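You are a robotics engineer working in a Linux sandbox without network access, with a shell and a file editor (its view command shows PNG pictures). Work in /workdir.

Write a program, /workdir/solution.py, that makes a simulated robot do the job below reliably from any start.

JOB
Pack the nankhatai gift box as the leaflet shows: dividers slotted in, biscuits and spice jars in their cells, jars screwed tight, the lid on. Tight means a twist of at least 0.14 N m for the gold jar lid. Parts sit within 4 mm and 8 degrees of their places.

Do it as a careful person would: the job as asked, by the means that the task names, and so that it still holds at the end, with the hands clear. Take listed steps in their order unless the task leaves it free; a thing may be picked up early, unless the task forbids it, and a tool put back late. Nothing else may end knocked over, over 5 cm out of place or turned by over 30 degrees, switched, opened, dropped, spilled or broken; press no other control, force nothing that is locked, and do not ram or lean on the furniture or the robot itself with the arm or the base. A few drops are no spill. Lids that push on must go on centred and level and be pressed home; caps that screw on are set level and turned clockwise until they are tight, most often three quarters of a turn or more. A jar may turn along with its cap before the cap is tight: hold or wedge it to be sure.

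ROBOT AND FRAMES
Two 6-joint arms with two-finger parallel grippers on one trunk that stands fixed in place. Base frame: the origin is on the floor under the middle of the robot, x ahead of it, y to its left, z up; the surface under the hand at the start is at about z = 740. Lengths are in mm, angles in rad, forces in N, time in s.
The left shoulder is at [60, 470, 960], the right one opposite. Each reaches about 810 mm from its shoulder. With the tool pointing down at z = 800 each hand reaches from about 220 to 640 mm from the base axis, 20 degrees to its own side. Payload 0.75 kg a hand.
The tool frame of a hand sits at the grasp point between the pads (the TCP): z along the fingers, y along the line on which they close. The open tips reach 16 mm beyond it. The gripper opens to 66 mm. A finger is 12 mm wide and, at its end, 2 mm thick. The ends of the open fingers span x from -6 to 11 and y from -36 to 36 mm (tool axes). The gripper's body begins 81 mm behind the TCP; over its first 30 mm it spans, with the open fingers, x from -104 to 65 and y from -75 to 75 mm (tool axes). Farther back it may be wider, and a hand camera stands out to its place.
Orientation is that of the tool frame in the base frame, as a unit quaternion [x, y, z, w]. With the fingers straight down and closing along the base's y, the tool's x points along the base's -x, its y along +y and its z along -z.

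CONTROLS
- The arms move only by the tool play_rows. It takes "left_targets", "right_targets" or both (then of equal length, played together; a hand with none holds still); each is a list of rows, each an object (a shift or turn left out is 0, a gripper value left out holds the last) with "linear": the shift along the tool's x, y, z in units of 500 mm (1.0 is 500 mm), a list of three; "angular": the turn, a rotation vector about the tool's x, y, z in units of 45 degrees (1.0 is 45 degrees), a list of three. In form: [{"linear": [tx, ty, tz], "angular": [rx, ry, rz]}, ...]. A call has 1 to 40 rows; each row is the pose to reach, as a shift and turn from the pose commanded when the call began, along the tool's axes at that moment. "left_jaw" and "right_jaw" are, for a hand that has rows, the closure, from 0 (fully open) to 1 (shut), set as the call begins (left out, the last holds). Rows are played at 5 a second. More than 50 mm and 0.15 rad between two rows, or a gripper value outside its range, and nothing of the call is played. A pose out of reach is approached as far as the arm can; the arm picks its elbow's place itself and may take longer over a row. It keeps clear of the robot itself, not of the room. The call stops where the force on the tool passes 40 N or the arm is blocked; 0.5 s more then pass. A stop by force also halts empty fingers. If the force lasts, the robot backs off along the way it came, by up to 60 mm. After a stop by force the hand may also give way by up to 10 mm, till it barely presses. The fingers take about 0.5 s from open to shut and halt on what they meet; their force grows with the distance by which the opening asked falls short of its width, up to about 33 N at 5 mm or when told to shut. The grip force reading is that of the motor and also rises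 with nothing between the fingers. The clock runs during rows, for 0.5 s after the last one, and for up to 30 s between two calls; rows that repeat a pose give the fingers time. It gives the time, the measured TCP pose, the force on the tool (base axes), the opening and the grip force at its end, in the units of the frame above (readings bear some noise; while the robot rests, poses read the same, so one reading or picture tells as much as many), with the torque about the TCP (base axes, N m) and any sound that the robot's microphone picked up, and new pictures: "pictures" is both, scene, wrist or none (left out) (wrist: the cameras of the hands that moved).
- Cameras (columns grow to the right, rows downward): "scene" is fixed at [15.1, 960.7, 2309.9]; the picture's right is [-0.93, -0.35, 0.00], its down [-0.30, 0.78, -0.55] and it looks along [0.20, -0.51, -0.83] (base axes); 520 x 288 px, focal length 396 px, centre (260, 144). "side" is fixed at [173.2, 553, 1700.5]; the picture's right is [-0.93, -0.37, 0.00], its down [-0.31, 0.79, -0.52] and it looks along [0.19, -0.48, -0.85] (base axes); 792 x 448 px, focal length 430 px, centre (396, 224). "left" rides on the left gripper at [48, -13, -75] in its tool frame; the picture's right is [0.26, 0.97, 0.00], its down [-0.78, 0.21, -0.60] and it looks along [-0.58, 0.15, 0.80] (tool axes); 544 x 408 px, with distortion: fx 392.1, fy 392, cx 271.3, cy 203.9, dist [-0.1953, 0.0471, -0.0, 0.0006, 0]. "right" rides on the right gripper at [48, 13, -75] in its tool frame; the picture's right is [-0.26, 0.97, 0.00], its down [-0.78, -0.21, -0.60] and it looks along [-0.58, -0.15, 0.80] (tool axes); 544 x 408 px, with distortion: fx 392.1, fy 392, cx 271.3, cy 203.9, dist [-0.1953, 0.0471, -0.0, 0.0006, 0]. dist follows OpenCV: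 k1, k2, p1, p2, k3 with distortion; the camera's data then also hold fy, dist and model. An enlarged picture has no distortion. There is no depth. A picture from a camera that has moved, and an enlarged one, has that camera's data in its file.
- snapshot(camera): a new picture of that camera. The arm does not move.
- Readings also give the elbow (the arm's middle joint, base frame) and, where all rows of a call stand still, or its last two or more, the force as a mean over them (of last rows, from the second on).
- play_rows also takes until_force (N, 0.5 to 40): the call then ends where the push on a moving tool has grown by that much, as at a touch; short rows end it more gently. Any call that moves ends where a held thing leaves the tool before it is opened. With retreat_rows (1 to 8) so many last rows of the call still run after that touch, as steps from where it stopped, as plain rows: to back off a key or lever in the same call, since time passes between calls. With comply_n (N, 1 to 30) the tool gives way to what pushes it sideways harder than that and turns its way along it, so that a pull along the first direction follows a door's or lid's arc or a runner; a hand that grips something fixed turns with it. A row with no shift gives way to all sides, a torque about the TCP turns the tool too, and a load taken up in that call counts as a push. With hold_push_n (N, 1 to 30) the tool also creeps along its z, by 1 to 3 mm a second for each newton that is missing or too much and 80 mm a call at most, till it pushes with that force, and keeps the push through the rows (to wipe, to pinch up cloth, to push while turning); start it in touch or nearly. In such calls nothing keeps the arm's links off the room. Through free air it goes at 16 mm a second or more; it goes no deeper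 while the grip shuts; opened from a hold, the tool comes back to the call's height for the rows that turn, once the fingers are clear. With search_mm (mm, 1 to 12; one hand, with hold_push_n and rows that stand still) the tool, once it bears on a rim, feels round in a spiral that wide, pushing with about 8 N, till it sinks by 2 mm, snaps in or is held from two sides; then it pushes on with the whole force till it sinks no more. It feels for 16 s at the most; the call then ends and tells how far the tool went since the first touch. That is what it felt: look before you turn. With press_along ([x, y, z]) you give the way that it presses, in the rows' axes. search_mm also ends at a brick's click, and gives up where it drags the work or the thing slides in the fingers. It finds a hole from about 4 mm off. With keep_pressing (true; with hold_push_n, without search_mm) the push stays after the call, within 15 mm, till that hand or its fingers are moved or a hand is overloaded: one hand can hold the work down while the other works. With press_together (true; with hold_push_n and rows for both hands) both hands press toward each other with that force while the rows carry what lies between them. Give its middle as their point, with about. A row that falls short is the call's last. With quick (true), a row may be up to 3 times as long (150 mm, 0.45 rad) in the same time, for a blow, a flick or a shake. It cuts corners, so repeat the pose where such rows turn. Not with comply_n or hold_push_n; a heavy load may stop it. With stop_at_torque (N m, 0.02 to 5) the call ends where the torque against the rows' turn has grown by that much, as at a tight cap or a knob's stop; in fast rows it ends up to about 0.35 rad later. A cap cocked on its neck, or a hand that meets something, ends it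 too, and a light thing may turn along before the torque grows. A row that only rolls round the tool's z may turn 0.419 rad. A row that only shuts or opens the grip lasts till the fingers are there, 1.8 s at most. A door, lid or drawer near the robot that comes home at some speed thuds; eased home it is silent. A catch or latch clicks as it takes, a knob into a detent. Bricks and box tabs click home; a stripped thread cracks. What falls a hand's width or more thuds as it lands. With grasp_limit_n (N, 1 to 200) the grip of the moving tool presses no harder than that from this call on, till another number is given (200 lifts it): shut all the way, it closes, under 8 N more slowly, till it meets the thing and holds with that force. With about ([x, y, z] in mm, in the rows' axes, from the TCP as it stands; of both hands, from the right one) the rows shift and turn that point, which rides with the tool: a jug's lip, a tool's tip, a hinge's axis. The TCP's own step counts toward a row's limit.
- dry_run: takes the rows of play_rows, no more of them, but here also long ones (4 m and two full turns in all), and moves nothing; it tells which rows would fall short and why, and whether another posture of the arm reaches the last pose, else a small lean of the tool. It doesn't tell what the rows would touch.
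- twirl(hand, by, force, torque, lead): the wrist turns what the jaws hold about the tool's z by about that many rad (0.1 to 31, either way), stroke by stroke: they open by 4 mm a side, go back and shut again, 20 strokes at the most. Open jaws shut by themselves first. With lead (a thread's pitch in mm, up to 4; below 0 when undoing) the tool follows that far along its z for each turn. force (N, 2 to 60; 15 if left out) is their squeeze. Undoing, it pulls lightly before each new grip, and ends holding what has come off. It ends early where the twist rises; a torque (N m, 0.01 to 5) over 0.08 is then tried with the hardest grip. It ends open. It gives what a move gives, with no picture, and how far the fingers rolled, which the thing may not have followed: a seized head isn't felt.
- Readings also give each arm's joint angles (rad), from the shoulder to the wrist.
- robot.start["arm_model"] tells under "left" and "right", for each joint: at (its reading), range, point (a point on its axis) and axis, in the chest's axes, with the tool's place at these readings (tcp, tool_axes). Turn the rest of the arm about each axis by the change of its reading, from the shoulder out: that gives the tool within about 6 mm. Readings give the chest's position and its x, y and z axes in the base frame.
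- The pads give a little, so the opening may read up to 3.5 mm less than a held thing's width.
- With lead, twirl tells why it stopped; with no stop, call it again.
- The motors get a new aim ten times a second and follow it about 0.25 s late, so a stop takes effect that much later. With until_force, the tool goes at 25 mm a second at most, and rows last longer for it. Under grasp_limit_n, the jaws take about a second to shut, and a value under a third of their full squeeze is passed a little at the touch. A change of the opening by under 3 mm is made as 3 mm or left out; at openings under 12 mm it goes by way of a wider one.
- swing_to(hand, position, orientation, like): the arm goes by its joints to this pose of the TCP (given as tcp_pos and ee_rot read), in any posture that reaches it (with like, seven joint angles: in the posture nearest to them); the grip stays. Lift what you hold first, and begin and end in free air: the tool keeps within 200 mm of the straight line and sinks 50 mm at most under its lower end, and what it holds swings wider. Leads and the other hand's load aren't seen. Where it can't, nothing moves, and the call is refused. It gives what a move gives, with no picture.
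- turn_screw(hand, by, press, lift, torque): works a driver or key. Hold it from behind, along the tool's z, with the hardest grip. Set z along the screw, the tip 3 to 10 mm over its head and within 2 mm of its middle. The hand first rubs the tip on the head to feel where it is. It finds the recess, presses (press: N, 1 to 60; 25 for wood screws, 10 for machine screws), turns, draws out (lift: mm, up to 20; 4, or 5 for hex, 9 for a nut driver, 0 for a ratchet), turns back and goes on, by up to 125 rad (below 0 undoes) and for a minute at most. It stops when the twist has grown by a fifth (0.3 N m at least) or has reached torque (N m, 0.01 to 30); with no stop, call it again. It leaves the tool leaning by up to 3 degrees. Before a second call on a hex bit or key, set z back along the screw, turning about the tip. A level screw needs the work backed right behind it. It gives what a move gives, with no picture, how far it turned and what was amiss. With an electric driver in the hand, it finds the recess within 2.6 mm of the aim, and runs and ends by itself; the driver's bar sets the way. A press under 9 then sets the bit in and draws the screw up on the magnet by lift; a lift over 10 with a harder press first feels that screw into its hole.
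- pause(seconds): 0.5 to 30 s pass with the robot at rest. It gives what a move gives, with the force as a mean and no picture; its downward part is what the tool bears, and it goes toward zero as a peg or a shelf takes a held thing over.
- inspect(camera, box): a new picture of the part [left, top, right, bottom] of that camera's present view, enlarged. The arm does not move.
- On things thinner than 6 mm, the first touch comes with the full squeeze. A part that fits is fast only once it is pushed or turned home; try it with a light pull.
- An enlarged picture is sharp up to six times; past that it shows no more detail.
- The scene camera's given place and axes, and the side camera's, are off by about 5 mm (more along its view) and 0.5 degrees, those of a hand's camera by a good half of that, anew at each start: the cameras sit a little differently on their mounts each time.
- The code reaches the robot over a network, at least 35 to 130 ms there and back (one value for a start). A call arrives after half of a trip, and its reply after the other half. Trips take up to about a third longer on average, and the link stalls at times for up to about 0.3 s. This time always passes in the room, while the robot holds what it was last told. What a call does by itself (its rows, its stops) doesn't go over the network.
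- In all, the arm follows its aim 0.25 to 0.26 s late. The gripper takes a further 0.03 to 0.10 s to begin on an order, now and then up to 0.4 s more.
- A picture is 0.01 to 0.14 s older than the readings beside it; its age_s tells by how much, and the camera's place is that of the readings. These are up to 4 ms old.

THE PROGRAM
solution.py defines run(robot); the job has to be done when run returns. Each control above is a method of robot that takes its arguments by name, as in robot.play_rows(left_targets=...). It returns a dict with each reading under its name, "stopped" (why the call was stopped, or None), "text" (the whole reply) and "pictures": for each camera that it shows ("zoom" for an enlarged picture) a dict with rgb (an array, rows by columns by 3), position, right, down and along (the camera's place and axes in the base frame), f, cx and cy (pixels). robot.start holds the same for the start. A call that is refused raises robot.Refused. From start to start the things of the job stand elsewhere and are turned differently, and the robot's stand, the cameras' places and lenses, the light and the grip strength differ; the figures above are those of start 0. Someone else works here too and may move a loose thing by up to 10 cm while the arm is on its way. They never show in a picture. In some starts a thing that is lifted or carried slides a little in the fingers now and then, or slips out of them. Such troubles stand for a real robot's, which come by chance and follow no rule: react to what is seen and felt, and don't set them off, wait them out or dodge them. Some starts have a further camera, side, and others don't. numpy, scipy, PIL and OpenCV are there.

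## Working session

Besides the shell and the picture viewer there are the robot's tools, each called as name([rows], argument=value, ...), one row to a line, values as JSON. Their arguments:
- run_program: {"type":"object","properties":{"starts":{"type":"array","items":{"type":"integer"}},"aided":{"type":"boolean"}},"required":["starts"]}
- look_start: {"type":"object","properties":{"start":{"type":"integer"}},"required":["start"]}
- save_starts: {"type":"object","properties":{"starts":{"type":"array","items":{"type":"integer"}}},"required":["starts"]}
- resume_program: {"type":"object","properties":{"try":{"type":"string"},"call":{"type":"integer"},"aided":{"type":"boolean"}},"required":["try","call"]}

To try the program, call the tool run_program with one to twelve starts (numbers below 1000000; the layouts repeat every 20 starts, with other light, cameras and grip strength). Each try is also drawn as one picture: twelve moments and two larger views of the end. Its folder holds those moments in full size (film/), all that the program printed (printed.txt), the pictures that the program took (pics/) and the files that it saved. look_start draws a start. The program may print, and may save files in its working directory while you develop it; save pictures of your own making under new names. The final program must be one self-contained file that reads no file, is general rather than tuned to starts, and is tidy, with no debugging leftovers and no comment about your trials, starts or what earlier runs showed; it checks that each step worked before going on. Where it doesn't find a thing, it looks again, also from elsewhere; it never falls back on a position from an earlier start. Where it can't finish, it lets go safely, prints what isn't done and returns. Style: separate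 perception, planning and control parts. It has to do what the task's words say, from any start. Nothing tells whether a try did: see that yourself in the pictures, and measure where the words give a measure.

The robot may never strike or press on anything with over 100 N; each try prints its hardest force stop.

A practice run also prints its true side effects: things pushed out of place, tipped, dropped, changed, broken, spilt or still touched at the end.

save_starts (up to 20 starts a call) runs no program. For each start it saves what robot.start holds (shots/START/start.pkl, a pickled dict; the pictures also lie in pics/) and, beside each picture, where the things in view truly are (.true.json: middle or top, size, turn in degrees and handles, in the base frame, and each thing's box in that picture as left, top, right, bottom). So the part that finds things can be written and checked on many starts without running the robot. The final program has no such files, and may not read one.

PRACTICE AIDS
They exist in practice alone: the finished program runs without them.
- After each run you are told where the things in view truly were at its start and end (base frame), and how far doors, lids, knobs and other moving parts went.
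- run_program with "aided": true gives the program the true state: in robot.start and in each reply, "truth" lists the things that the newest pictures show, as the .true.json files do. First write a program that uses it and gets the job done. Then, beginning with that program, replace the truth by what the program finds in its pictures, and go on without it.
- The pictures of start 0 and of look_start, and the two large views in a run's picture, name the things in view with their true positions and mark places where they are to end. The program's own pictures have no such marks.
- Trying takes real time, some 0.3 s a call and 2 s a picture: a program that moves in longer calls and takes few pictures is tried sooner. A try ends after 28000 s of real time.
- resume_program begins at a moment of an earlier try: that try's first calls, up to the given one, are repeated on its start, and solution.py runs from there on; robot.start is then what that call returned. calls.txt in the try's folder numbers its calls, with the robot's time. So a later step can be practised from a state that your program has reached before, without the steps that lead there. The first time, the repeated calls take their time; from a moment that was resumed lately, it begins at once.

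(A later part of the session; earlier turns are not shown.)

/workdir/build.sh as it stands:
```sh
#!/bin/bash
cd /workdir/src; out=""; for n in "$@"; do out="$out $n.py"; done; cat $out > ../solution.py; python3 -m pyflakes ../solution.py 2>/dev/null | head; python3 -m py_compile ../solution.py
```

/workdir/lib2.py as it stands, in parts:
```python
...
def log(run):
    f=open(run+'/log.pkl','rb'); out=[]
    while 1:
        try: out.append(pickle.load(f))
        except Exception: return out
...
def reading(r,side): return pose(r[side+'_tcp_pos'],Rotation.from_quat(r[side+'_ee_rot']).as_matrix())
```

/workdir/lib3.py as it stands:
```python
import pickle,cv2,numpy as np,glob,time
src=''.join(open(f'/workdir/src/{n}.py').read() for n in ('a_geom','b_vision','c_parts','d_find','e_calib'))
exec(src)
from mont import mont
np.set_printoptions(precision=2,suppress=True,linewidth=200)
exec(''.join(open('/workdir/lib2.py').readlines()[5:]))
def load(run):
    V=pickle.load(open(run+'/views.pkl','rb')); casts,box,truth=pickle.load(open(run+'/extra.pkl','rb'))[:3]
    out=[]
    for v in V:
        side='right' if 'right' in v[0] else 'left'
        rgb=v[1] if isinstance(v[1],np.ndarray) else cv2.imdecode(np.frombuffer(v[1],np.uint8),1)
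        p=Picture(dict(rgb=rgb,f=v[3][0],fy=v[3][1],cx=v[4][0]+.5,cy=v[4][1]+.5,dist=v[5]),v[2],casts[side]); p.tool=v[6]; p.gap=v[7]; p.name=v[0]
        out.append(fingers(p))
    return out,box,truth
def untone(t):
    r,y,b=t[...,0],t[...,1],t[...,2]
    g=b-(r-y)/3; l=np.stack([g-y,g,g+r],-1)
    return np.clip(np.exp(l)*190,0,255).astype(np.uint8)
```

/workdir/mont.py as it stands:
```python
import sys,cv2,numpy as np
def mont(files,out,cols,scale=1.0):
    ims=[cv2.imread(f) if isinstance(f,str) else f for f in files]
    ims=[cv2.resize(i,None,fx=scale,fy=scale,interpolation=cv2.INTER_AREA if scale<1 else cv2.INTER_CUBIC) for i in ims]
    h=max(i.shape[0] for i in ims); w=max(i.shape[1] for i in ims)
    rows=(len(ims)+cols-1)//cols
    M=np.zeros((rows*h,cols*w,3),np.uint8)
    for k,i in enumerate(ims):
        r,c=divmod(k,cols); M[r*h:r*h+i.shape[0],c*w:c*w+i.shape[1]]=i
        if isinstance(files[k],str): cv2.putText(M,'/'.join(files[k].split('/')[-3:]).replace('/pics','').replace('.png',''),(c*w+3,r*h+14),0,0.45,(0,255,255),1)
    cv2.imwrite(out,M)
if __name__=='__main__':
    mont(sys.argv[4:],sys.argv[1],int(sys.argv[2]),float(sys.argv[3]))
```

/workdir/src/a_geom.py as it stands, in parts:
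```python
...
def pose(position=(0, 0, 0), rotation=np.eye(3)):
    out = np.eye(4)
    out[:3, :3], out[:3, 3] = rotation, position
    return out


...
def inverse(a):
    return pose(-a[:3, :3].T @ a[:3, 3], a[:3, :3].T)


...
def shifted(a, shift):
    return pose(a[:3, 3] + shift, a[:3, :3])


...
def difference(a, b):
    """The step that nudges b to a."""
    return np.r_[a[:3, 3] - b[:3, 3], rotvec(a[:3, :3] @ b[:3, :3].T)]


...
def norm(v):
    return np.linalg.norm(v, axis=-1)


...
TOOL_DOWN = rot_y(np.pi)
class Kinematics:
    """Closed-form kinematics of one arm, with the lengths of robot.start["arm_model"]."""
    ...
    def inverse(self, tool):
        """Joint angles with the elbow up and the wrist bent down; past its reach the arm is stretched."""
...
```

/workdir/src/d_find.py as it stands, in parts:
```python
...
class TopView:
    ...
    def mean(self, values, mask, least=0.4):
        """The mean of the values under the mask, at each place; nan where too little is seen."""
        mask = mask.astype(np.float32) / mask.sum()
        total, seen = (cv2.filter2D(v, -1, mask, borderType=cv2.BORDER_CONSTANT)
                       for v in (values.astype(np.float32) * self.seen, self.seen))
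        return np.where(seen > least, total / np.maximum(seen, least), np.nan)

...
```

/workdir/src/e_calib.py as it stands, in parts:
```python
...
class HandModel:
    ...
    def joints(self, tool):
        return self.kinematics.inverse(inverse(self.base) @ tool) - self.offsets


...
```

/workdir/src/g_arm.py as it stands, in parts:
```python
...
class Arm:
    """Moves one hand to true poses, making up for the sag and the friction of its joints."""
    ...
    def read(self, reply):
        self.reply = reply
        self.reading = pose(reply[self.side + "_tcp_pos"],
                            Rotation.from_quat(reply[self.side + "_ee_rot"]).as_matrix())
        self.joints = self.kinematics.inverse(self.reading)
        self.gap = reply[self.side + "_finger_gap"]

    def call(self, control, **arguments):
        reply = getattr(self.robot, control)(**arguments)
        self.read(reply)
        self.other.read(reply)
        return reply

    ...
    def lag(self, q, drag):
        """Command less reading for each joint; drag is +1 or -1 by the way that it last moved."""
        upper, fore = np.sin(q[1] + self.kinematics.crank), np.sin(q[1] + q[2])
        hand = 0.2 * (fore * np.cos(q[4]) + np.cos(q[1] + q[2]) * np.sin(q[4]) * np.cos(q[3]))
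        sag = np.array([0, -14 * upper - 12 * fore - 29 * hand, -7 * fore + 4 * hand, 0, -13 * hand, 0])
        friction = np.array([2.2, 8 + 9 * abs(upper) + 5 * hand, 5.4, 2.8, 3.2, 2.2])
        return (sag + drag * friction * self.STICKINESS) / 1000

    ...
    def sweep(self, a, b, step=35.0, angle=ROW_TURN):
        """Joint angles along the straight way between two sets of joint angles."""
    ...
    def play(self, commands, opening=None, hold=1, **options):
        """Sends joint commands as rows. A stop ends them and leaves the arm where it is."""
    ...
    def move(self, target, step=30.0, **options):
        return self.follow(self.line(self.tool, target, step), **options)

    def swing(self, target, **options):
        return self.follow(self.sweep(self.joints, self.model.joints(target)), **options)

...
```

View /workdir/v/m1.png

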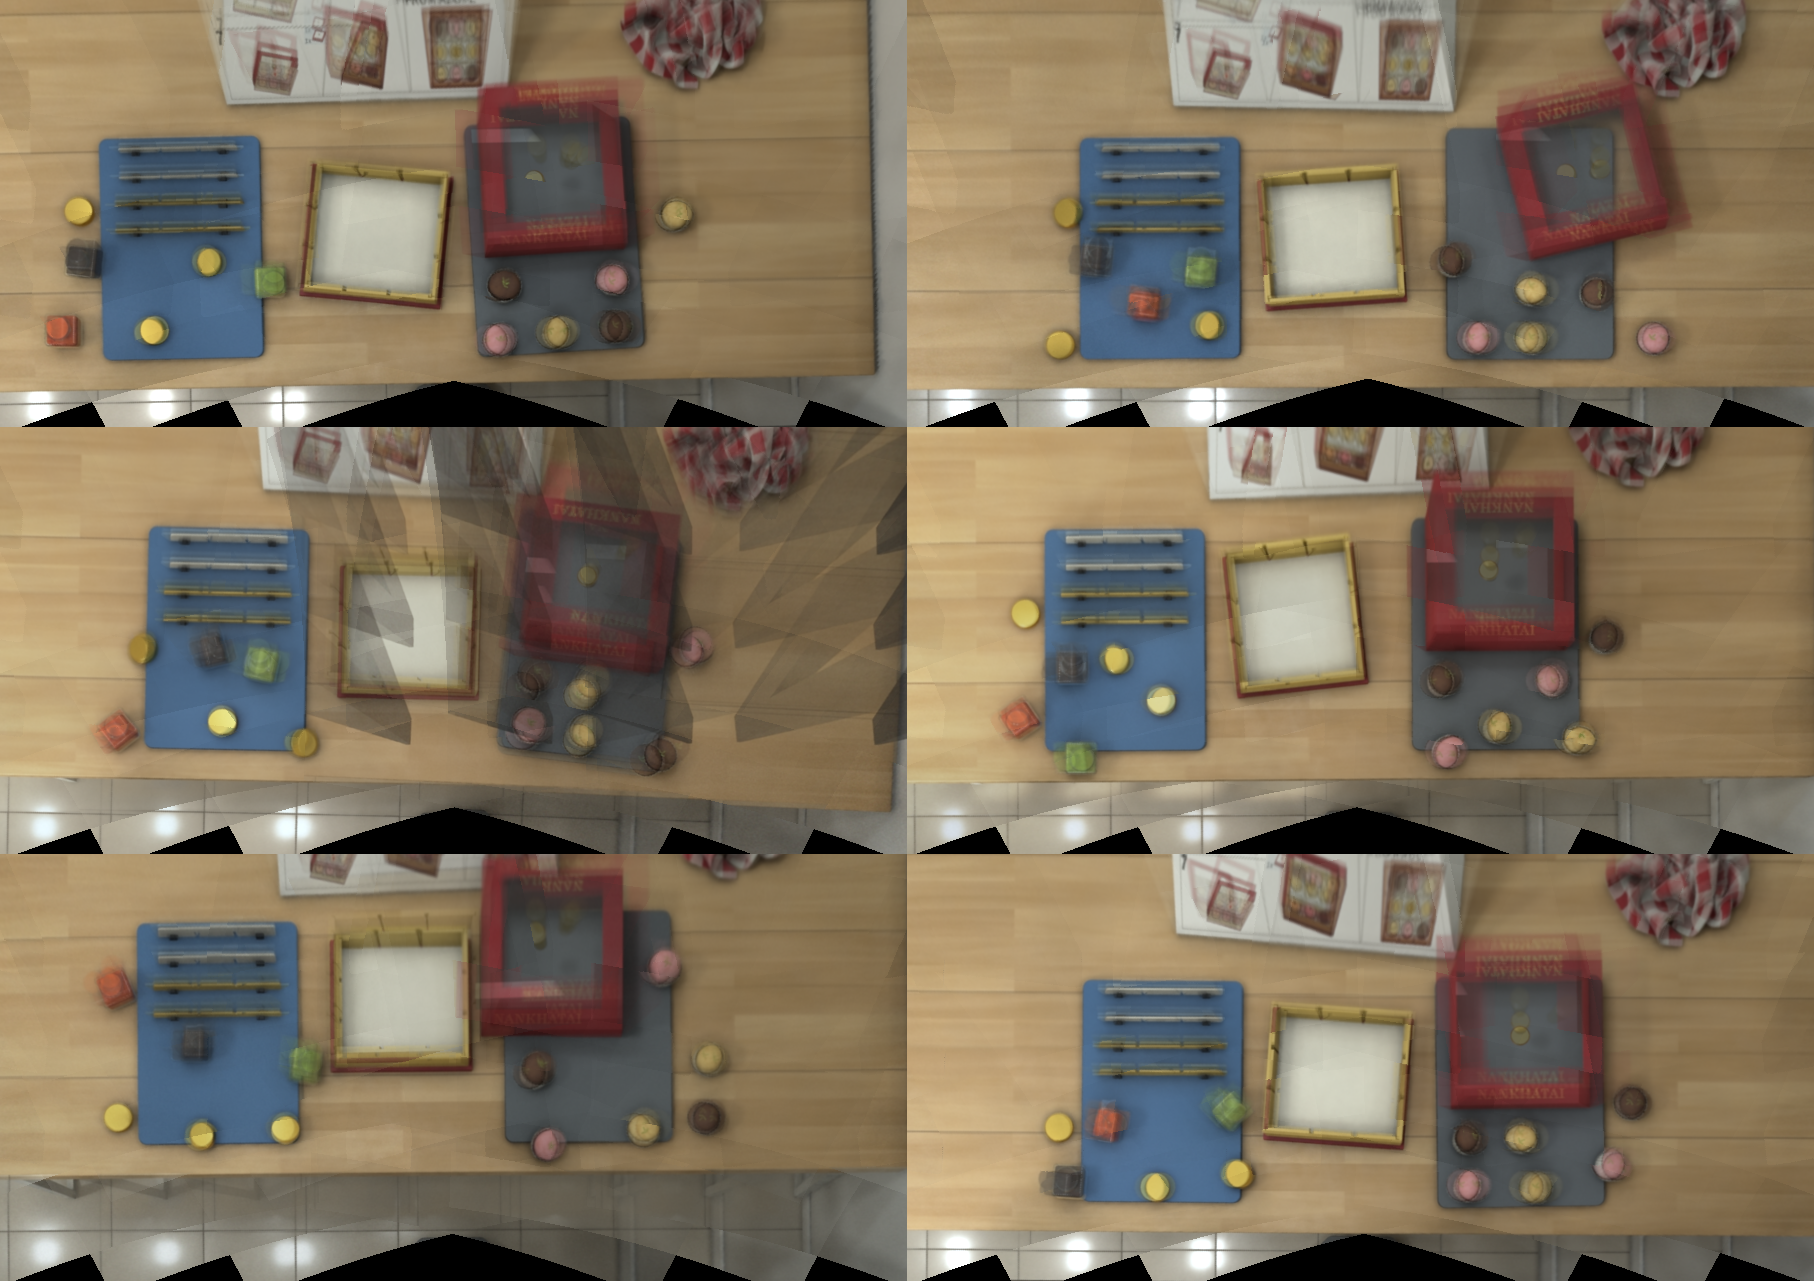

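```bash
cd /workdir; cat > t24.py <<'EOF'
from lib3 import *
exec(open('src/g_arm.py').read())
class K: crank=0
import pickle
st=pickle.load(open('shots/0/start.pkl','rb'))
a=Arm.__new__(Arm); a.kinematics=Kinematics(st,'left'); a.STICKINESS=1
for r in sorted(glob.glob('runs/023*')):
    M=pickle.load(open(r+'/extra.pkl','rb'))[3]
    for side in ('left','right'):
        m=[x for x in M if x[0]==side]
        # true command up to a constant
        off=np.zeros(6); rows=[]
        for s,before,q,c,drag,c2 in m:
            rows.append((q,c+off,drag,abs(q-before)>.02)); off=off+c-c2
        out=[]
        for j in range(6):
            R=[(c[j]-q[j],1,a.lag(q,0)[j],(a.lag(q,d)-a.lag(q,0))[j],i/len(rows)) for i,(q,c,d,big) in enumerate(rows) if big[j] and abs(d[j])==1]
            R=np.array(R); x=np.linalg.lstsq(R[:,1:],R[:,0],rcond=None)[0]
            out.append('s%5.2f f%5.2f d%5.1f r%3.1f'%(x[1],x[2],x[3]*1000,1000*np.std(R[:,1:]@x-R[:,0])))
        print(r[-2:],side[0],' | '.join(out))
EOF
python3 t24.py
```

```text
27 l s-0.00 f 0.59 d -3.3 r3.0 | s 1.09 f 0.99 d  6.0 r4.9 | s-1.97 f 1.34 d 39.7 r8.1 | s-0.00 f-0.06 d-16.5 r15.3 | s-3.18 f 1.50 d  0.6 r5.6 | s-0.00 f 2.54 d 22.0 r14.0
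27 r s-0.00 f 0.29 d -1.4 r4.1 | s 1.74 f 1.15 d 52.4 r7.4 | s 4.30 f 1.51 d-58.4 r14.1 | s 0.00 f 1.32 d -0.5 r9.2 | s 5.32 f 0.80 d 43.9 r7.1 | s-0.00 f 1.18 d  3.6 r9.2
32 l s 0.00 f 0.62 d-17.1 r5.5 | s 0.64 f 0.67 d 61.3 r10.5 | s10.56 f 0.12 d-48.8 r16.9 | s-0.00 f 1.72 d-13.5 r6.7 | s11.81 f 1.05 d 38.8 r9.4 | s 0.00 f 1.38 d-24.1 r11.7
32 r s-0.00 f 0.88 d  3.4 r3.6 | s 0.92 f 0.95 d 29.0 r6.5 | s-1.41 f 1.34 d-40.1 r11.2 | s 0.00 f 1.33 d  0.2 r5.7 | s-2.47 f 1.06 d 17.9 r7.0 | s 0.00 f 1.16 d  3.7 r7.8
35 l s 0.00 f 0.31 d  9.1 r3.9 | s 1.78 f 1.13 d 39.8 r6.4 | s-3.73 f 1.74 d-24.1 r13.5 | s 0.00 f 1.89 d  3.2 r7.7 | s 1.23 f 1.27 d 41.1 r6.3 | s 0.00 f 0.54 d-12.7 r9.0
35 r s 0.00 f 0.37 d  9.6 r3.6 | s 0.51 f 0.93 d  9.0 r11.5 | s-8.23 f 2.06 d 19.9 r20.7 | s 0.00 f 0.94 d -3.2 r6.2 | s-9.00 f 1.40 d 18.9 r10.9 | s-0.00 f 2.19 d 14.3 r8.4
36 l s-0.00 f 0.78 d  5.6 r3.1 | s 0.82 f 0.76 d 35.0 r7.2 | s 5.42 f 0.23 d -8.8 r9.6 | s 0.00 f 0.10 d-29.2 r18.2 | s 8.92 f 0.97 d 40.0 r5.3 | s-0.00 f 1.96 d 39.2 r17.4
36 r s-0.00 f 0.42 d  7.7 r3.2 | s 0.94 f 1.04 d 27.4 r7.1 | s-1.41 f 1.48 d-12.8 r12.3 | s-0.00 f 1.17 d  4.6 r4.0 | s-4.90 f 1.35 d 27.2 r6.8 | s-0.00 f 1.20 d -3.5 r5.1
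38 l s-0.00 f 0.45 d -5.4 r3.4 | s 1.28 f 1.03 d 10.1 r11.2 | s-2.34 f 1.88 d 40.1 r19.2 | s 0.00 f 1.34 d -8.1 r5.1 | s-7.83 f 1.86 d  8.0 r13.0 | s 0.00 f-0.67 d-13.9 r21.3
38 r s 0.00 f 0.76 d 12.0 r4.5 | s 0.86 f 0.82 d -5.2 r7.5 | s 1.93 f 1.53 d 37.3 r14.4 | s 0.00 f 1.74 d-17.6 r11.5 | s-4.12 f 1.80 d-28.5 r8.5 | s-0.00 f 1.56 d 16.3 r16.9
39 l s 0.00 f 1.10 d-11.1 r3.5 | s 1.02 f 0.93 d 48.0 r5.3 | s 0.19 f 1.24 d-24.5 r7.6 | s-0.00 f 1.37 d-13.1 r5.7 | s 3.80 f 1.17 d 37.3 r5.0 | s 0.00 f 1.56 d -6.1 r6.1
39 r s 0.00 f 0.85 d  2.2 r4.2 | s 0.74 f 1.02 d -2.5 r5.9 | s 5.88 f 1.13 d 16.2 r9.8 | s 0.00 f 1.40 d 13.6 r4.6 | s-2.18 f 1.57 d 13.9 r6.9 | s-0.00 f 0.88 d  1.9 r7.7
```

```bash
cd /workdir; cat > t24.py <<'EOF'
from lib3 import *
np.set_printoptions(precision=1,suppress=True,linewidth=220,formatter={'float':lambda v:'%5.1f'%v})
for r in sorted(glob.glob('runs/023*'))[:2]:
    M=pickle.load(open(r+'/extra.pkl','rb'))[3]
    for side in ('left','right'):
        m=[x for x in M if x[0]==side]
        for p,x in zip(m,m[1:]):
            s,before,q,c,drag,c2=x
            if norm(q-before)<.12: print(s[0],'dc',(c-p[5])*1000,'dq',(q-before)*1000,'drag',drag,'err',(c2-c)*1000,'creep',(before-p[2]).round(4).any())
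EOF
python3 t24.py
```

```text
l dc [ -6.4  52.4  35.4  -1.3 -71.0  -3.8] dq [ -3.1  33.1  17.4  -2.9 -53.2   0.2] drag [ -1.0   1.0   1.0  -1.0  -1.0  -0.0] err [ -0.2  -3.9  -9.1   0.0  12.7   0.5] creep False
l dc [  0.8   3.9   9.1   3.3 -12.7  -2.3] dq [ -2.9   4.4  13.2   4.0 -20.7  -6.9] drag [ -0.7   1.0   1.0   0.5  -1.0  -1.0] err [ -0.1   0.7   4.2   2.4  -8.1  -4.6] creep False
l dc [  3.1  -7.9 -12.8  -5.1  13.2   8.2] dq [  1.3  -0.4  -0.0  -3.0   6.0   3.2] drag [  1.0   0.1  -1.0  -0.7   1.0   1.0] err [ -1.8   0.0   4.1   0.0  -2.0  -1.5] creep False
l dc [  1.8  -3.1  -4.1   1.2   2.0   1.5] dq [ -0.7   0.3  -7.0   0.8  11.1  -1.4] drag [  1.0  -0.3  -1.0  -0.2   1.0   1.0] err [ -2.5   0.0  -2.9   0.0   9.1  -2.9] creep False
l dc [  1.8  58.5  21.5   5.3 -54.4  -3.6] dq [  0.1  34.9   2.1   3.3 -43.5  -4.7] drag [ -0.3   1.0   1.0   1.0  -1.0  -1.0] err [  0.0  -4.4 -10.6  -2.1   5.8  -1.1] creep False
l dc [  1.5   4.4  10.6   2.1  -5.8   2.0] dq [ -0.1   5.0  12.1   6.9  -6.6  -3.5] drag [  0.6   1.0   1.0   1.0  -1.0  -0.5] err [  0.0   0.7   1.6   4.8  -0.8  -4.6] creep False
l dc [  0.7 -10.9  -6.1  -9.3   1.9   7.2] dq [  0.9   1.7  -1.8  -9.6   2.4   6.1] drag [  1.0  -0.0  -0.0  -1.0  -0.6   1.0] err [  0.0   0.0   0.0  -4.8   0.5   1.5] creep False
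l dc [ -1.5  -9.7   1.0   9.3  -1.5  -2.8] dq [ -0.8  -0.9   0.2   7.3  -0.5   3.2] drag [  0.2  -1.0   0.2   1.0  -1.0   0.3] err [  0.0   1.5   0.0   2.5   1.1   4.7] creep False
r dc [ -1.8  60.4  23.7   2.8 -61.5   2.0] dq [  0.7  36.7   8.0   6.3 -56.5   2.3] drag [ -1.0   1.0   1.0   1.0  -1.0  -0.5] err [  2.5  -4.4  -6.9   3.5  -0.2   0.3] creep False
r dc [ -2.5   4.4   6.9  -7.4   0.4  -1.2] dq [ -4.1   8.0   4.4  -6.5   6.7  -5.0] drag [ -1.0   1.0   1.0  -0.7  -0.9  -1.0] err [ -1.6   3.7  -2.5  -3.0   6.6  -3.7] creep False
r dc [  5.1 -23.4   2.5   6.4  -6.8   7.0] dq [ -0.9  -0.2   1.7   7.7  -9.2   5.1] drag [  1.0  -1.0   1.0   0.8  -1.0   0.9] err [ -2.4   3.4  -0.7   4.7  -2.7   1.4] creep False
r dc [  2.4  -3.4   0.7  -8.6   6.2  -2.7] dq [  5.1  -2.9   3.0  -7.8   1.9   1.1] drag [  1.0  -1.0   1.0  -1.0   0.3   0.2] err [  2.7   0.5   0.0  -3.1   0.0   0.4] creep False
r dc [ -4.2  36.6  22.2  -2.0 -53.1   1.9] dq [ -2.2  35.7   5.8  -1.9 -45.4   3.1] drag [ -0.7   1.0   1.0  -1.0  -1.0   1.0] err [  0.0  -0.9  -7.6   0.1   2.6   1.2] creep False
r dc [  3.0   0.9   7.6  -0.1  -2.6  -2.2] dq [  1.4   5.7   1.0  -2.7   1.1   0.4] drag [  1.0   1.0   1.0  -1.0  -1.0   0.4] err [  0.0   4.9  -6.6   0.0   3.7   0.0] creep False
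r dc [ -1.3 -26.8   6.6   4.5  -3.7  -2.5] dq [ -0.3  -3.5  10.1   4.4  -1.6  -0.1] drag [  0.2  -1.0   1.0   1.0  -1.0  -1.0] err [  0.0   1.4   3.5   1.8   2.1   1.4] creep False
r dc [ -0.3  -1.4 -12.1  -3.7  -2.1  -1.4] dq [ -0.1  -0.7  -5.3  -0.4  -1.1  -5.9] drag [  0.1  -1.0  -1.0   0.1  -1.0  -1.0] err [  0.0   0.6  -1.9   0.0   1.0  -4.5] creep False
l dc [  1.5  63.9  24.1   2.5 -61.8   1.4] dq [  2.1  42.8   6.4   4.1 -44.6   3.2] drag [  1.0   1.0   1.0  -0.4  -1.0   1.0] err [  0.0  -3.9  -8.9   3.0  12.1   1.8] creep False
l dc [ -2.3   3.9   8.9  -4.3 -12.1  -3.4] dq [  0.4   4.6   8.2  -0.4 -12.8   1.0] drag [ -0.3   1.0   1.0  -1.0  -1.0   0.1] err [  0.0   0.8  -0.6   2.6  -0.7   0.9] creep False
l dc [ -1.2 -10.9   0.6  -2.6   1.5  -2.8] dq [ -2.6   0.9  -0.4  -2.1   0.2  -9.4] drag [ -1.0  -0.1   1.0  -1.0  -0.7  -1.0] err [  0.0   0.0  -1.0   0.5   0.0  -6.6] creep False
l dc [  3.5  -7.7   1.0  -0.5   1.0  10.1] dq [ -0.2  -0.5   4.9  -4.7  -2.5   8.8] drag [  1.0  -1.0   1.0  -1.0  -0.3   1.0] err [ -1.7   1.2   3.9  -4.2   0.0   2.2] creep False
l dc [  8.6  56.4  21.9   2.9 -50.4  12.0] dq [ 12.8  39.6   0.5   1.8 -31.7  25.2] drag [  1.0   1.0   1.0   1.0  -1.0   1.0] err [  7.7   3.6 -12.6  -1.1  13.6  16.8] creep False
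l dc [-11.2 -24.4  12.6   1.1 -13.6 -20.3] dq [-14.1  -1.9  15.8   3.5 -21.1 -27.3] drag [ -1.0  -1.0   1.0   1.0  -1.0  -1.0] err [ -6.4   1.7   3.3   2.4  -7.5 -10.5] creep False
l dc [  9.9  -1.7 -11.9  -5.1  12.7  14.0] dq [  9.6  -1.2  -4.9  -2.1   7.5   8.5] drag [  1.0  -1.0  -1.0  -0.2   1.0   1.0] err [  3.2   0.5  -1.7   0.0  -0.1  -2.0] creep False
l dc [ -6.8  -0.5   6.5  -0.7   0.1   2.0] dq [ -4.1  -2.5   2.0  -4.5  -1.7   6.2] drag [ -1.0  -1.0   0.1  -0.5   1.0   1.0] err [ -0.8   0.0   0.0  -4.2  -1.8   4.1] creep False
r dc [ -3.1  47.9  33.6   3.3 -62.2   8.2] dq [ -1.0  26.2  20.7   4.7 -54.6  12.9] drag [ -1.0   1.0   1.0   1.0  -1.0   1.0] err [  2.1  -2.5  -4.1   1.5   2.5   8.2] creep False
r dc [ -2.1   2.5   4.1  -3.2  -2.5 -11.7] dq [ -1.6   1.5   2.1   0.2  -3.6  -9.7] drag [ -1.0   1.0   1.0   0.3  -1.0  -1.0] err [  0.5  -1.0  -2.0   0.0  -1.0  -1.5] creep False
r dc [ -0.5   1.0   2.0  -2.8   2.4   2.8] dq [ -3.1   3.8   2.3  -1.3  -0.6  -2.4] drag [ -1.0   1.0   1.0  -1.0  -0.5  -0.3] err [ -2.6   2.8   0.0   0.4   0.0  -1.6] creep False
r dc [  6.2 -22.2  -1.3  -0.4   3.7   3.9] dq [  7.0  -0.8   0.8  -7.5   9.0  11.1] drag [  1.0  -1.0   0.7  -1.0   1.0   1.0] err [  4.4   2.0   0.0  -7.1   7.4   7.2] creep False
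r dc [  1.7  51.1  38.5   5.9 -66.5  -0.4] dq [  2.9  30.6  24.8   2.7 -58.4   1.9] drag [  1.0   1.0   1.0   0.4  -1.0   0.9] err [  0.0  -1.3  -4.9   0.0   3.0   0.0] creep False
r dc [ -3.5   1.3   4.9   0.2  -3.0  -3.3] dq [  0.8  -0.5   7.9  -1.9  -8.7   1.9] drag [ -1.0   1.0   1.0   0.5  -1.0  -1.0] err [  1.9  -1.7   3.1  -0.8  -5.7   4.0] creep False
r dc [ -1.9   1.7 -11.7   2.0  10.9  -4.0] dq [ -0.2   6.0  -3.7   7.8   8.5  -4.6] drag [ -1.0   1.0  -1.0   1.0   1.0  -1.0] err [  1.7   4.4  -0.6   5.8   2.8  -0.5] creep False
r dc [ -1.7 -23.9   2.5 -10.3  -6.4   1.0] dq [  0.3  -0.9  -2.4 -10.6  -1.7   2.1] drag [ -1.0  -1.0  -0.6  -1.0  -0.4  -0.7] err [  2.0   3.4   0.0  -4.8   0.0   1.1] creep False
```

```bash
cd /workdir; cat > t25.py <<'EOF'
from lib3 import *
np.set_printoptions(precision=1,suppress=True,linewidth=220,formatter={'float':lambda v:'%5.1f'%v})
L=log('runs/022_start24'); st=L[0][2]; K=Kinematics(st,'left')
print({k:v for k,v in L[30][2].items() if k.startswith('left')})
D=[];prev=None
for i,(n,kw,r) in enumerate(L):
    q=K.inverse(reading(r,'left')); j=np.array(r['left_joint angles'])[K.joints]
    D.append(q-j)
    if 'left_targets' in kw and prev is not None and norm(q-prev[0])<.1: print(i,(q-prev[0])*1000,(j-prev[1])*1000,len(kw['left_targets']),np.array(kw['left_targets'][-1]['linear'])*500,np.array(kw['left_targets'][-1]['angular'])*785)
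    prev=q,j
D=np.array(D)*1000; print(D.mean(0),D.std(0))
EOF
python3 t25.py
```

```text
{'left_tcp_pos': [554.2, 223.0, 923.7], 'left_ee_rot': [0.219, 0.973, 0.035, -0.059], 'left_ft_force': [-12.8, 6.9, -2.0], 'left_torque': [-0.14, -0.16, -0.04], 'left_finger_gap': 65.9, 'left_grip_force': 0.1, 'left_joint angles': [0.476, 0.976, 0.0, 0.452, -0.038, 1.847, 0.026], 'left_elbow': [310.0, 341.2, 1078.9], "left joints allow a turn about the tool's z of": [2.967, -2.967]}
29 [  0.1  -0.3   0.9   0.0  -0.6   0.1] [  0.0   0.0   0.0   0.0  -1.0   0.0] 1 [ -0.0   0.0  -0.0] [  0.0  -0.0  -0.0]
31 [ -3.6 -23.9  26.6  -4.3 -26.5  -1.5] [ -3.0 -20.0  17.0  -6.0 -23.0  -3.0] 2 [  0.9   4.6 -17.4] [  4.5 -40.6  -2.4]
32 [  0.0   0.3  -1.3  -0.0   1.0  -0.0] [  0.0   0.0   0.0   0.0   0.0   0.0] 1 [  0.0  -0.0   0.0] [  0.0   0.0   0.0]
34 [  6.3 -10.7  14.4   8.1 -10.0  -1.4] [  5.0 -13.0  14.0   8.0 -10.0  -2.0] 2 [ -0.4  -5.3   0.4] [  2.0  -2.2   1.0]
36 [ -5.6  19.9  29.6   0.5 -38.6   8.3] [ -6.0  22.0  25.0  -2.0 -35.0   7.0] 4 [  1.1   3.5  24.3] [ -4.8  14.0  -9.8]
37 [ -0.2   7.1   0.2   0.7   3.3  -6.2] [  0.0   7.0   1.0   0.0   2.0  -3.0] 3 [  0.7  -2.7   1.3] [  1.1  -1.2  11.8]
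38 [  2.3  -3.4   3.4   0.2 -13.3   4.5] [  2.0  -5.0   7.0   0.0 -14.0   3.0] 3 [ -4.2  -2.1 -18.5] [ 15.1 -36.1  -5.4]
39 [ -0.1  -0.6  -4.5  -0.1   9.6  -0.3] [  0.0  -2.0  -2.0   0.0   7.0   0.0] 3 [ -0.9   0.3  -4.2] [ -0.1  -1.9   1.8]
40 [  0.5  -9.5 -50.5  -0.6  58.2   0.1] [  2.0  -8.0 -54.0   0.0  61.0   0.0] 1 [ -0.6   0.4 -20.1] [ -0.2  -0.0  -1.9]
42 [  2.2   6.9  17.2   2.7 -10.3   5.0] [  2.0   6.0  19.0   3.0 -12.0   3.0] 2 [  5.7  -4.9  23.1] [  4.1  40.9   0.6]
43 [  0.2   0.4  -1.1  -0.0   0.7   0.1] [  0.0   1.0  -1.0   0.0   1.0   0.0] 1 [ -0.0   0.0  -0.0] [  0.0  -0.0  -0.0]
45 [-11.8  -7.6  16.1 -15.2 -13.2   8.7] [-13.0  -9.0  17.0 -13.0 -14.0   9.0] 2 [ -1.1   6.7   2.5] [-11.1  -4.0  -6.5]
46 [ -0.4  -0.1  -1.2   0.3   0.9  -1.1] [  0.0   0.0   0.0  -2.0   0.0   0.0] 1 [ -0.0   0.0  -0.0] [  0.0  -0.0  -0.0]
48 [  2.1  -1.3 -62.1   2.7  19.8  -0.4] [  4.0   7.0 -75.0   4.0  28.0  -4.0] 2 [ -5.5  -1.7 -18.0] [  5.8 -38.7   1.0]
49 [  0.1   2.6  -7.7  -0.0   5.0  -0.2] [  0.0   0.0  -3.0   0.0   2.0   0.0] 1 [  0.0  -0.0  -0.0] [  0.0  -0.0   0.0]
51 [  2.3 -28.4  33.7  20.6  -9.7  -8.2] [  1.0 -24.0  30.0  23.0  -7.0  -7.0] 2 [ -2.1  -7.4  -8.5] [ 10.1  -9.3   5.4]
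52 [  0.2   0.4  -1.5  -0.1   1.4  -1.2] [  0.0  -2.0   0.0   0.0   0.0   0.0] 1 [ -0.0   0.0   0.0] [ -0.0  -0.0   0.0]
54 [ -8.8  21.0  51.2  -6.7 -74.8   1.5] [ -8.0  22.0  49.0  -9.0 -73.0   2.0] 2 [ -4.7   3.3  39.4] [ -0.9  18.7  -5.4]
55 [  0.9 -30.5 -31.5  -3.0  63.0   1.5] [  0.0 -31.0 -30.0   0.0  61.0   1.0] 1 [  2.6   1.7 -42.5] [ -0.4 -38.5  -4.1]
59 [ -0.6  34.0  19.6   3.3 -39.5  -0.2] [  0.0  35.0  21.0   5.0 -41.0  -1.0] 4 [  4.6   1.5  23.2] [ -3.5  13.9   0.6]
60 [ -0.5  -7.4   2.2   2.7 -10.3  -3.7] [ -2.0  -7.0   0.0   2.0  -8.0  -4.0] 3 [ -4.2  -1.2 -15.5] [ 18.7 -33.5  -0.9]
61 [ -0.9   4.3  -0.9  -0.4   3.8   1.3] [  0.0   3.0   0.0  -2.0   5.0   4.0] 3 [  3.6   2.9  13.3] [-23.7  31.6  -1.4]
62 [  0.8   0.7  -2.3  -7.2  10.2   1.9] [  0.0   0.0   0.0  -5.0   7.0   0.0] 3 [ -1.7  -0.8  -8.1] [  6.5 -15.7   0.4]
63 [ -0.2 -30.1 -32.8   0.5  53.9  -3.0] [  0.0 -28.0 -35.0   0.0  54.0  -2.0] 1 [ -4.4  -1.1 -27.6] [  9.3 -17.9  -2.4]
71 [  0.4   0.4  -0.6   6.8   5.5  -3.2] [  3.0   0.0  -2.0   5.0   4.0   0.0] 2 [  0.2  -2.4   4.9] [  8.5  21.1   5.2]
[  0.1  -0.6   1.6   0.3  -2.0   1.5] [  0.7   1.4   2.4   1.1   1.6   1.3]
```

```bash
cd /workdir; cat > src/y3.py <<'EOF'
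np.set_printoptions(precision=1,suppress=True,linewidth=220,formatter={'float':lambda v:'%5.1f'%v})
def run(robot):
    A={s:Arm(robot,s) for s in ('left','right')}; L,R=A['left'],A['right']; L.other,R.other=R,L
    R.swing(pose([300,-450,1000],TOOL_DOWN))
    for P in ([400,0,880],[400,300,880]):
        T=pose(P,TOOL_DOWN); L.swing(shifted(T,[0,0,25])); print('elbow',L.joints[2])
        up=L.command.copy(); L.move(T,step=8,touch=True); down=L.command.copy()
        for rep_ in range(3):
            L.play([up],hold=2); L.play(L.sweep(up,down,8),hold=1); e=[difference(L.tool,T)[:3]]
            for i in range(3 if rep_ else 6): L.call('pause',seconds=.5); e.append(difference(L.tool,T)[:3])
            print('rep',*e)
        for hold in (2,6):
          for d in ([0,0,25],[20,10,25],[-20,-15,25]):
            L.swing(shifted(T,d)); L.move(T,step=8,hold=hold); e=[difference(L.tool,T)[:3]]
            for i in range(4): L.move(T,hold=hold); e.append(difference(L.tool,T)[:3])
            print('hold',hold,*e)
        for d in ([0,0,25],[20,10,25],[-20,-15,25]):
            L.swing(shifted(T,d)); L.move(shifted(T,[0,0,25])); e=[]
            for h in (18,12,8,4,0): L.move(shifted(T,[0,0,h]),hold=2); e.append(difference(L.tool,shifted(T,[0,0,h]))[:3])
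            print('stairs',*e)
EOF
./build.sh a_geom b_vision c_parts d_find e_calib g_arm dev x0 y3
```

```text
(no output)
```

run_program(starts=[32])

```text
start 32: the program ran to its end; ended at 216 s after 155 calls; force stops 0; side effects: none; picture: runs/024_start32/film.png
truly, at the start (base frame, mm): gift box middle [466.0, 42.0, 753.0], turned -86.0 degrees; long divider middle [480.0, 300.0, 758.0], turned -90.0 degrees; long divider middle [520.0, 300.0, 758.0], turned -90.0 degrees; short divider middle [560.0, 300.0, 758.0], turned -90.0 degrees; short divider middle [600.0, 300.0, 758.0], turned -90.0 degrees; square saffron jar middle [367.0, 318.0, 770.0], turned -8.0 degrees; square pistachio jar middle [418.0, 238.0, 770.0], turned -96.0 degrees; square clove jar middle [435.0, 398.0, 770.0], turned -96.0 degrees; cardamom biscuit case middle [387.0, -255.0, 764.0], turned -90.0 degrees; rose biscuit case middle [317.0, -173.0, 764.0], turned -90.0 degrees; cocoa biscuit case middle [385.0, -349.0, 764.0], turned -120.0 degrees; cocoa biscuit case middle [431.0, -136.0, 764.0], turned -128.0 degrees; rose biscuit case middle [317.0, -439.0, 756.0], turned -71.0 degrees; cardamom biscuit case middle [317.0, -255.0, 764.0], turned -90.0 degrees; gift box lid middle [554.0, -335.0, 785.0], turned -76.0 degrees; gold jar lid middle [311.0, 450.0, 746.0], turned 91.0 degrees
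truly, at the end (base frame, mm): gift box middle [466.0, 42.0, 753.0], turned -86.0 degrees; long divider middle [480.0, 300.0, 758.0], turned -90.0 degrees; long divider middle [520.0, 300.0, 758.0], turned -90.0 degrees; short divider middle [560.0, 300.0, 758.0], turned -90.0 degrees; short divider middle [600.0, 300.0, 758.0], turned -90.0 degrees; square saffron jar middle [367.0, 318.0, 770.0], turned -8.0 degrees; square pistachio jar middle [418.0, 238.0, 770.0], turned -96.0 degrees; square clove jar middle [435.0, 398.0, 770.0], turned -96.0 degrees; cardamom biscuit case middle [387.0, -255.0, 764.0], turned -90.0 degrees; rose biscuit case middle [317.0, -173.0, 764.0], turned -90.0 degrees; cocoa biscuit case middle [385.0, -349.0, 764.0], turned -120.0 degrees; cocoa biscuit case middle [431.0, -136.0, 764.0], turned -128.0 degrees; rose biscuit case middle [317.0, -439.0, 756.0], turned -71.0 degrees; cardamom biscuit case middle [317.0, -255.0, 764.0], turned -90.0 degrees; gift box lid middle [554.0, -335.0, 785.0], turned -76.0 degrees; gold jar lid middle [311.0, 450.0, 746.0], turned 91.0 degrees
5  -3.9] [ -0.6  -1.6  -4.0] [ -0.6  -1.8  -4.1] [ -0.6  -1.8  -4.3]
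rep [ -0.6  -3.2   1.2] [ -0.7  -3.2   0.9] [ -0.7  -3.2   0.7] [ -0.7  -3.1   0.3]
rep [ -1.3  -2.2  -9.5] [ -1.3  -2.2  -9.5] [ -1.3  -2.2  -9.5] [ -1.4  -2.2  -9.6]
hold 2 [ -0.8   0.6  -2.9] [  1.1  -1.6  10.0] [ -0.2   0.2  -5.4] [  0.1   0.4  -1.5] [  1.2  -1.1   6.0]
hold 2 [ -3.0   1.1  -2.3] [  0.4   0.3  -0.6] [ -0.1  -0.6   3.7] [  0.2   0.1   3.6] [ -0.3   0.6  -2.5]
hold 2 [  0.2   1.5  -2.7] [ -0.4  -0.3   3.7] [ -0.3  -0.2  -0.9] [ -0.1  -0.3  -2.4] [ -0.4  -0.2  -2.0]
hold 6 [ -1.8   1.9 -11.0] [  3.1  -2.5  15.8] [ -0.6   0.5  -8.6] [  0.9  -0.6   6.0] [ -2.8   2.2 -10.4]
hold 6 [ -3.8   1.0  -3.5] [  0.9   0.2   3.8] [  0.4  -0.1  -3.2] [  0.1  -0.2  -0.4] [  0.0  -0.1   2.1]
hold 6 [  2.7   0.3  -0.7] [  0.9  -0.3  -1.7] [ -0.9   0.1  -0.5] [ -0.6  -0.2   3.9] [  0.2   1.1  -1.2]
stairs [  0.3  -0.5   0.4] [  0.2  -0.5   1.7] [  0.0   1.3  -3.2] [  2.0  -1.3   5.3] [ -0.3   1.6  -2.0]
stairs [  3.4   2.6  -0.2] [ -2.4  -0.7   1.0] [ -0.9  -0.9   3.5] [  1.5  -0.9   2.7] [ -0.4   1.9  -4.8]
stairs [ -1.2  -0.6  -3.2] [ -1.1  -0.6  -0.4] [  0.5   0.5  -0.1] [  0.7  -0.1   4.2] [ -0.8   1.1  -3.3]
elbow 1.8696342716792222
rep [  0.9  -1.6   1.7] [  0.8  -1.5   1.5] [  0.7  -1.5   1.3] [  0.2  -1.3   1.2] [  0.1  -1.3   1.0] [  0.0  -1.3   0.9] [ -0.1  -1.2   0.7]
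rep [  1.7  -1.8   1.1] [  1.6  -1.8   0.9] [  1.5  -1.7   0.7] [  1.6  -1.9   0.4]
rep [  2.3  -1.7   1.7] [  2.2  -1.6   1.5] [  2.1  -1.5   1.3] [  2.2  -1.6   1.2]
hold 2 [ -0.8  -1.7   2.3] [ -0.7  -0.0  -0.6] [  0.3   0.1  -0.5] [ -1.0   0.6  -0.4] [  1.0   0.4   1.0]
hold 2 [  2.9  -1.2   4.0] [ -0.1  -0.6  -0.3] [  0.4   0.1  -0.3] [ -0.1   0.1  -0.3] [ -0.4   0.3  -0.4]
hold 2 [  0.4   2.5   1.0] [ -0.5  -0.3  -0.1] [  0.4  -1.1  -0.1] [  0.3  -1.1   0.0] [ -0.4   0.4   0.3]
hold 6 [  1.8   0.5  -0.3] [  0.0   0.2  -0.1] [ -0.1   0.2   0.1] [  0.4  -0.7  -0.4] [ -0.8   0.6  -0.1]
hold 6 [  1.5   0.9  -0.9] [ -0.3   0.2  -0.9] [ -0.7  -0.3  -0.5] [ -0.8  -0.3   0.7] [  1.3  -1.0   0.7]
hold 6 [ -0.3   0.6   1.1] [ -0.3  -0.7  -0.6] [ -1.2   1.6   0.0] [  0.7  -0.4   0.0] [  0.6  -0.9   0.0]
stairs [ -0.2   0.3   1.6] [ -1.0   0.5  -0.1] [  0.2   0.0  -0.2] [  0.8  -0.4  -0.2] [ -0.6   0.3   0.2]
stairs [  0.9   1.1   0.0] [ -0.9  -0.2   1.7] [ -0.1  -0.1  -0.7] [  0.1  -0.1   0.0] [ -0.9   0.3  -0.1]
stairs [  1.2  -0.8   0.8] [  1.5   0.5   1.3] [ -0.8  -0.4  -0.8] [ -0.3   0.8  -0.6] [  1.9  -1.1   0.4]
```

```bash
cd /workdir; head -3 runs/024_start32/printed.txt; sed -n 1,12p runs/024_start32/calls.txt; cat runs/023_start32/printed.txt | tail -2; cat kin.py | head -40
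```

```text
elbow 0.547509129584627
rep [ -0.5  -1.6  -3.5] [ -0.5  -1.5  -3.7] [ -0.5  -1.5  -3.8] [ -0.6  -1.5  -3.9] [ -0.6  -1.6  -4.0] [ -0.6  -1.8  -4.1] [ -0.6  -1.8  -4.3]
rep [ -0.6  -3.2   1.2] [ -0.7  -3.2   0.9] [ -0.7  -3.2   0.7] [ -0.7  -3.1   0.3]
1 3.2 s play_rows
2 5.2 s play_rows
3 6.8 s play_rows
4 7.9 s play_rows
5 9.5 s play_rows
6 10.5 s pause
7 11.6 s pause
8 12.7 s pause
9 13.7 s pause
10 14.8 s pause
11 15.8 s pause
12 17.0 s play_rows
19 4.7 1.7 [array([459.16,  42.06, 163.93])]
[[3.7, 0.8, 0.6, 2.1], [3.8, 2.8, 1.6, 1.4], [2.6, 1.4, 1.5, 2.3], [2.2, 0.5, 2.4, 0.8]]
import numpy as np
from scipy.spatial.transform import Rotation as Rot
def rv(w): return Rot.from_rotvec(w).as_matrix()
def lg(R): return Rot.from_matrix(R).as_rotvec()
class Kin:
    def __init__(s,st,side):
        m=st['arm_model'][side]; keep=[i for i,a in enumerate(m['axis']) if np.any(a)]; s.keep=keep
        s.at=np.array(m['at'])[keep]; s.ax=np.array(m['axis'])[keep]; s.ax/=np.linalg.norm(s.ax,axis=1)[:,None]
        c=np.array([0,0,960.]); s.pt=np.array(m['point'])[keep]+c; s.tcp=np.array(m['tcp'])+c
        U,_,V=np.linalg.svd(np.array(m['tool_axes']).T); s.R=U@V; s.rng=np.array(m['range'])[keep]
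    def fk(s,q,jac=False):
        R=np.eye(3);t=np.zeros(3);P=[];A=[]
        Rs=Rot.from_rotvec(s.ax*(q-s.at)[:,None]).as_matrix()
        for i in range(6):
            P.append(R@s.pt[i]+t);A.append(R@s.ax[i]); t=t+R@(s.pt[i]-Rs[i]@s.pt[i]);R=R@Rs[i]
        p=R@s.tcp+t
        if jac:
            A=np.array(A);return p,R@s.R,np.vstack([np.cross(A,p-np.array(P)).T,A.T])
        return p,R@s.R
    def ik(s,p,R,q):
        q=np.array(q,float)
        for _ in range(60):
            a,B,J=s.fk(q,True); e=np.r_[p-a,200*lg(R@B.T)]; J[3:]*=200
            if np.linalg.norm(e)<.01: break
            d=np.linalg.solve(J.T@J+25*np.eye(6),J.T@e); q=np.clip(q+d/max(1,abs(d).max()/.3),s.rng[:,0],s.rng[:,1])
        return q,np.linalg.norm(e)
```

```bash
cd /workdir; cat > src/y3.py <<'EOF'
np.set_printoptions(precision=1,suppress=True,linewidth=220,formatter={'float':lambda v:'%5.1f'%v})
def run(robot):
    A={s:Arm(robot,s) for s in ('left','right')}; L,R=A['left'],A['right']; L.other,R.other=R,L
    R.swing(pose([300,-450,1000],TOOL_DOWN))
    J=lambda: np.array(L.reply['left_joint angles'])[L.kinematics.joints]
    T=pose([400,0,880],TOOL_DOWN); L.swing(shifted(T,[0,0,25]));L.move(T,step=8); print('elbow',L.joints[2])
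    L.play([L.joints+L.lag(L.joints,0)],hold=3)
    for j,s in ((2,4),(4,4),(1,6)):
        c0=L.command.copy(); q0=L.joints; j0=J(); print('joint',j)
        for k in [1,2,3,4,5,6,5,4,3,2,1,0,-1,-2,-3,-2,-1,0]:
            L.play([c0+np.eye(6)[j]*k*s/1000],hold=2); print('%3d'%(k*s),(L.joints-q0)*1000,(J()-j0)*1000)
EOF
./build.sh a_geom b_vision c_parts d_find e_calib g_arm dev x0 y3
```

```text
(no output)
```

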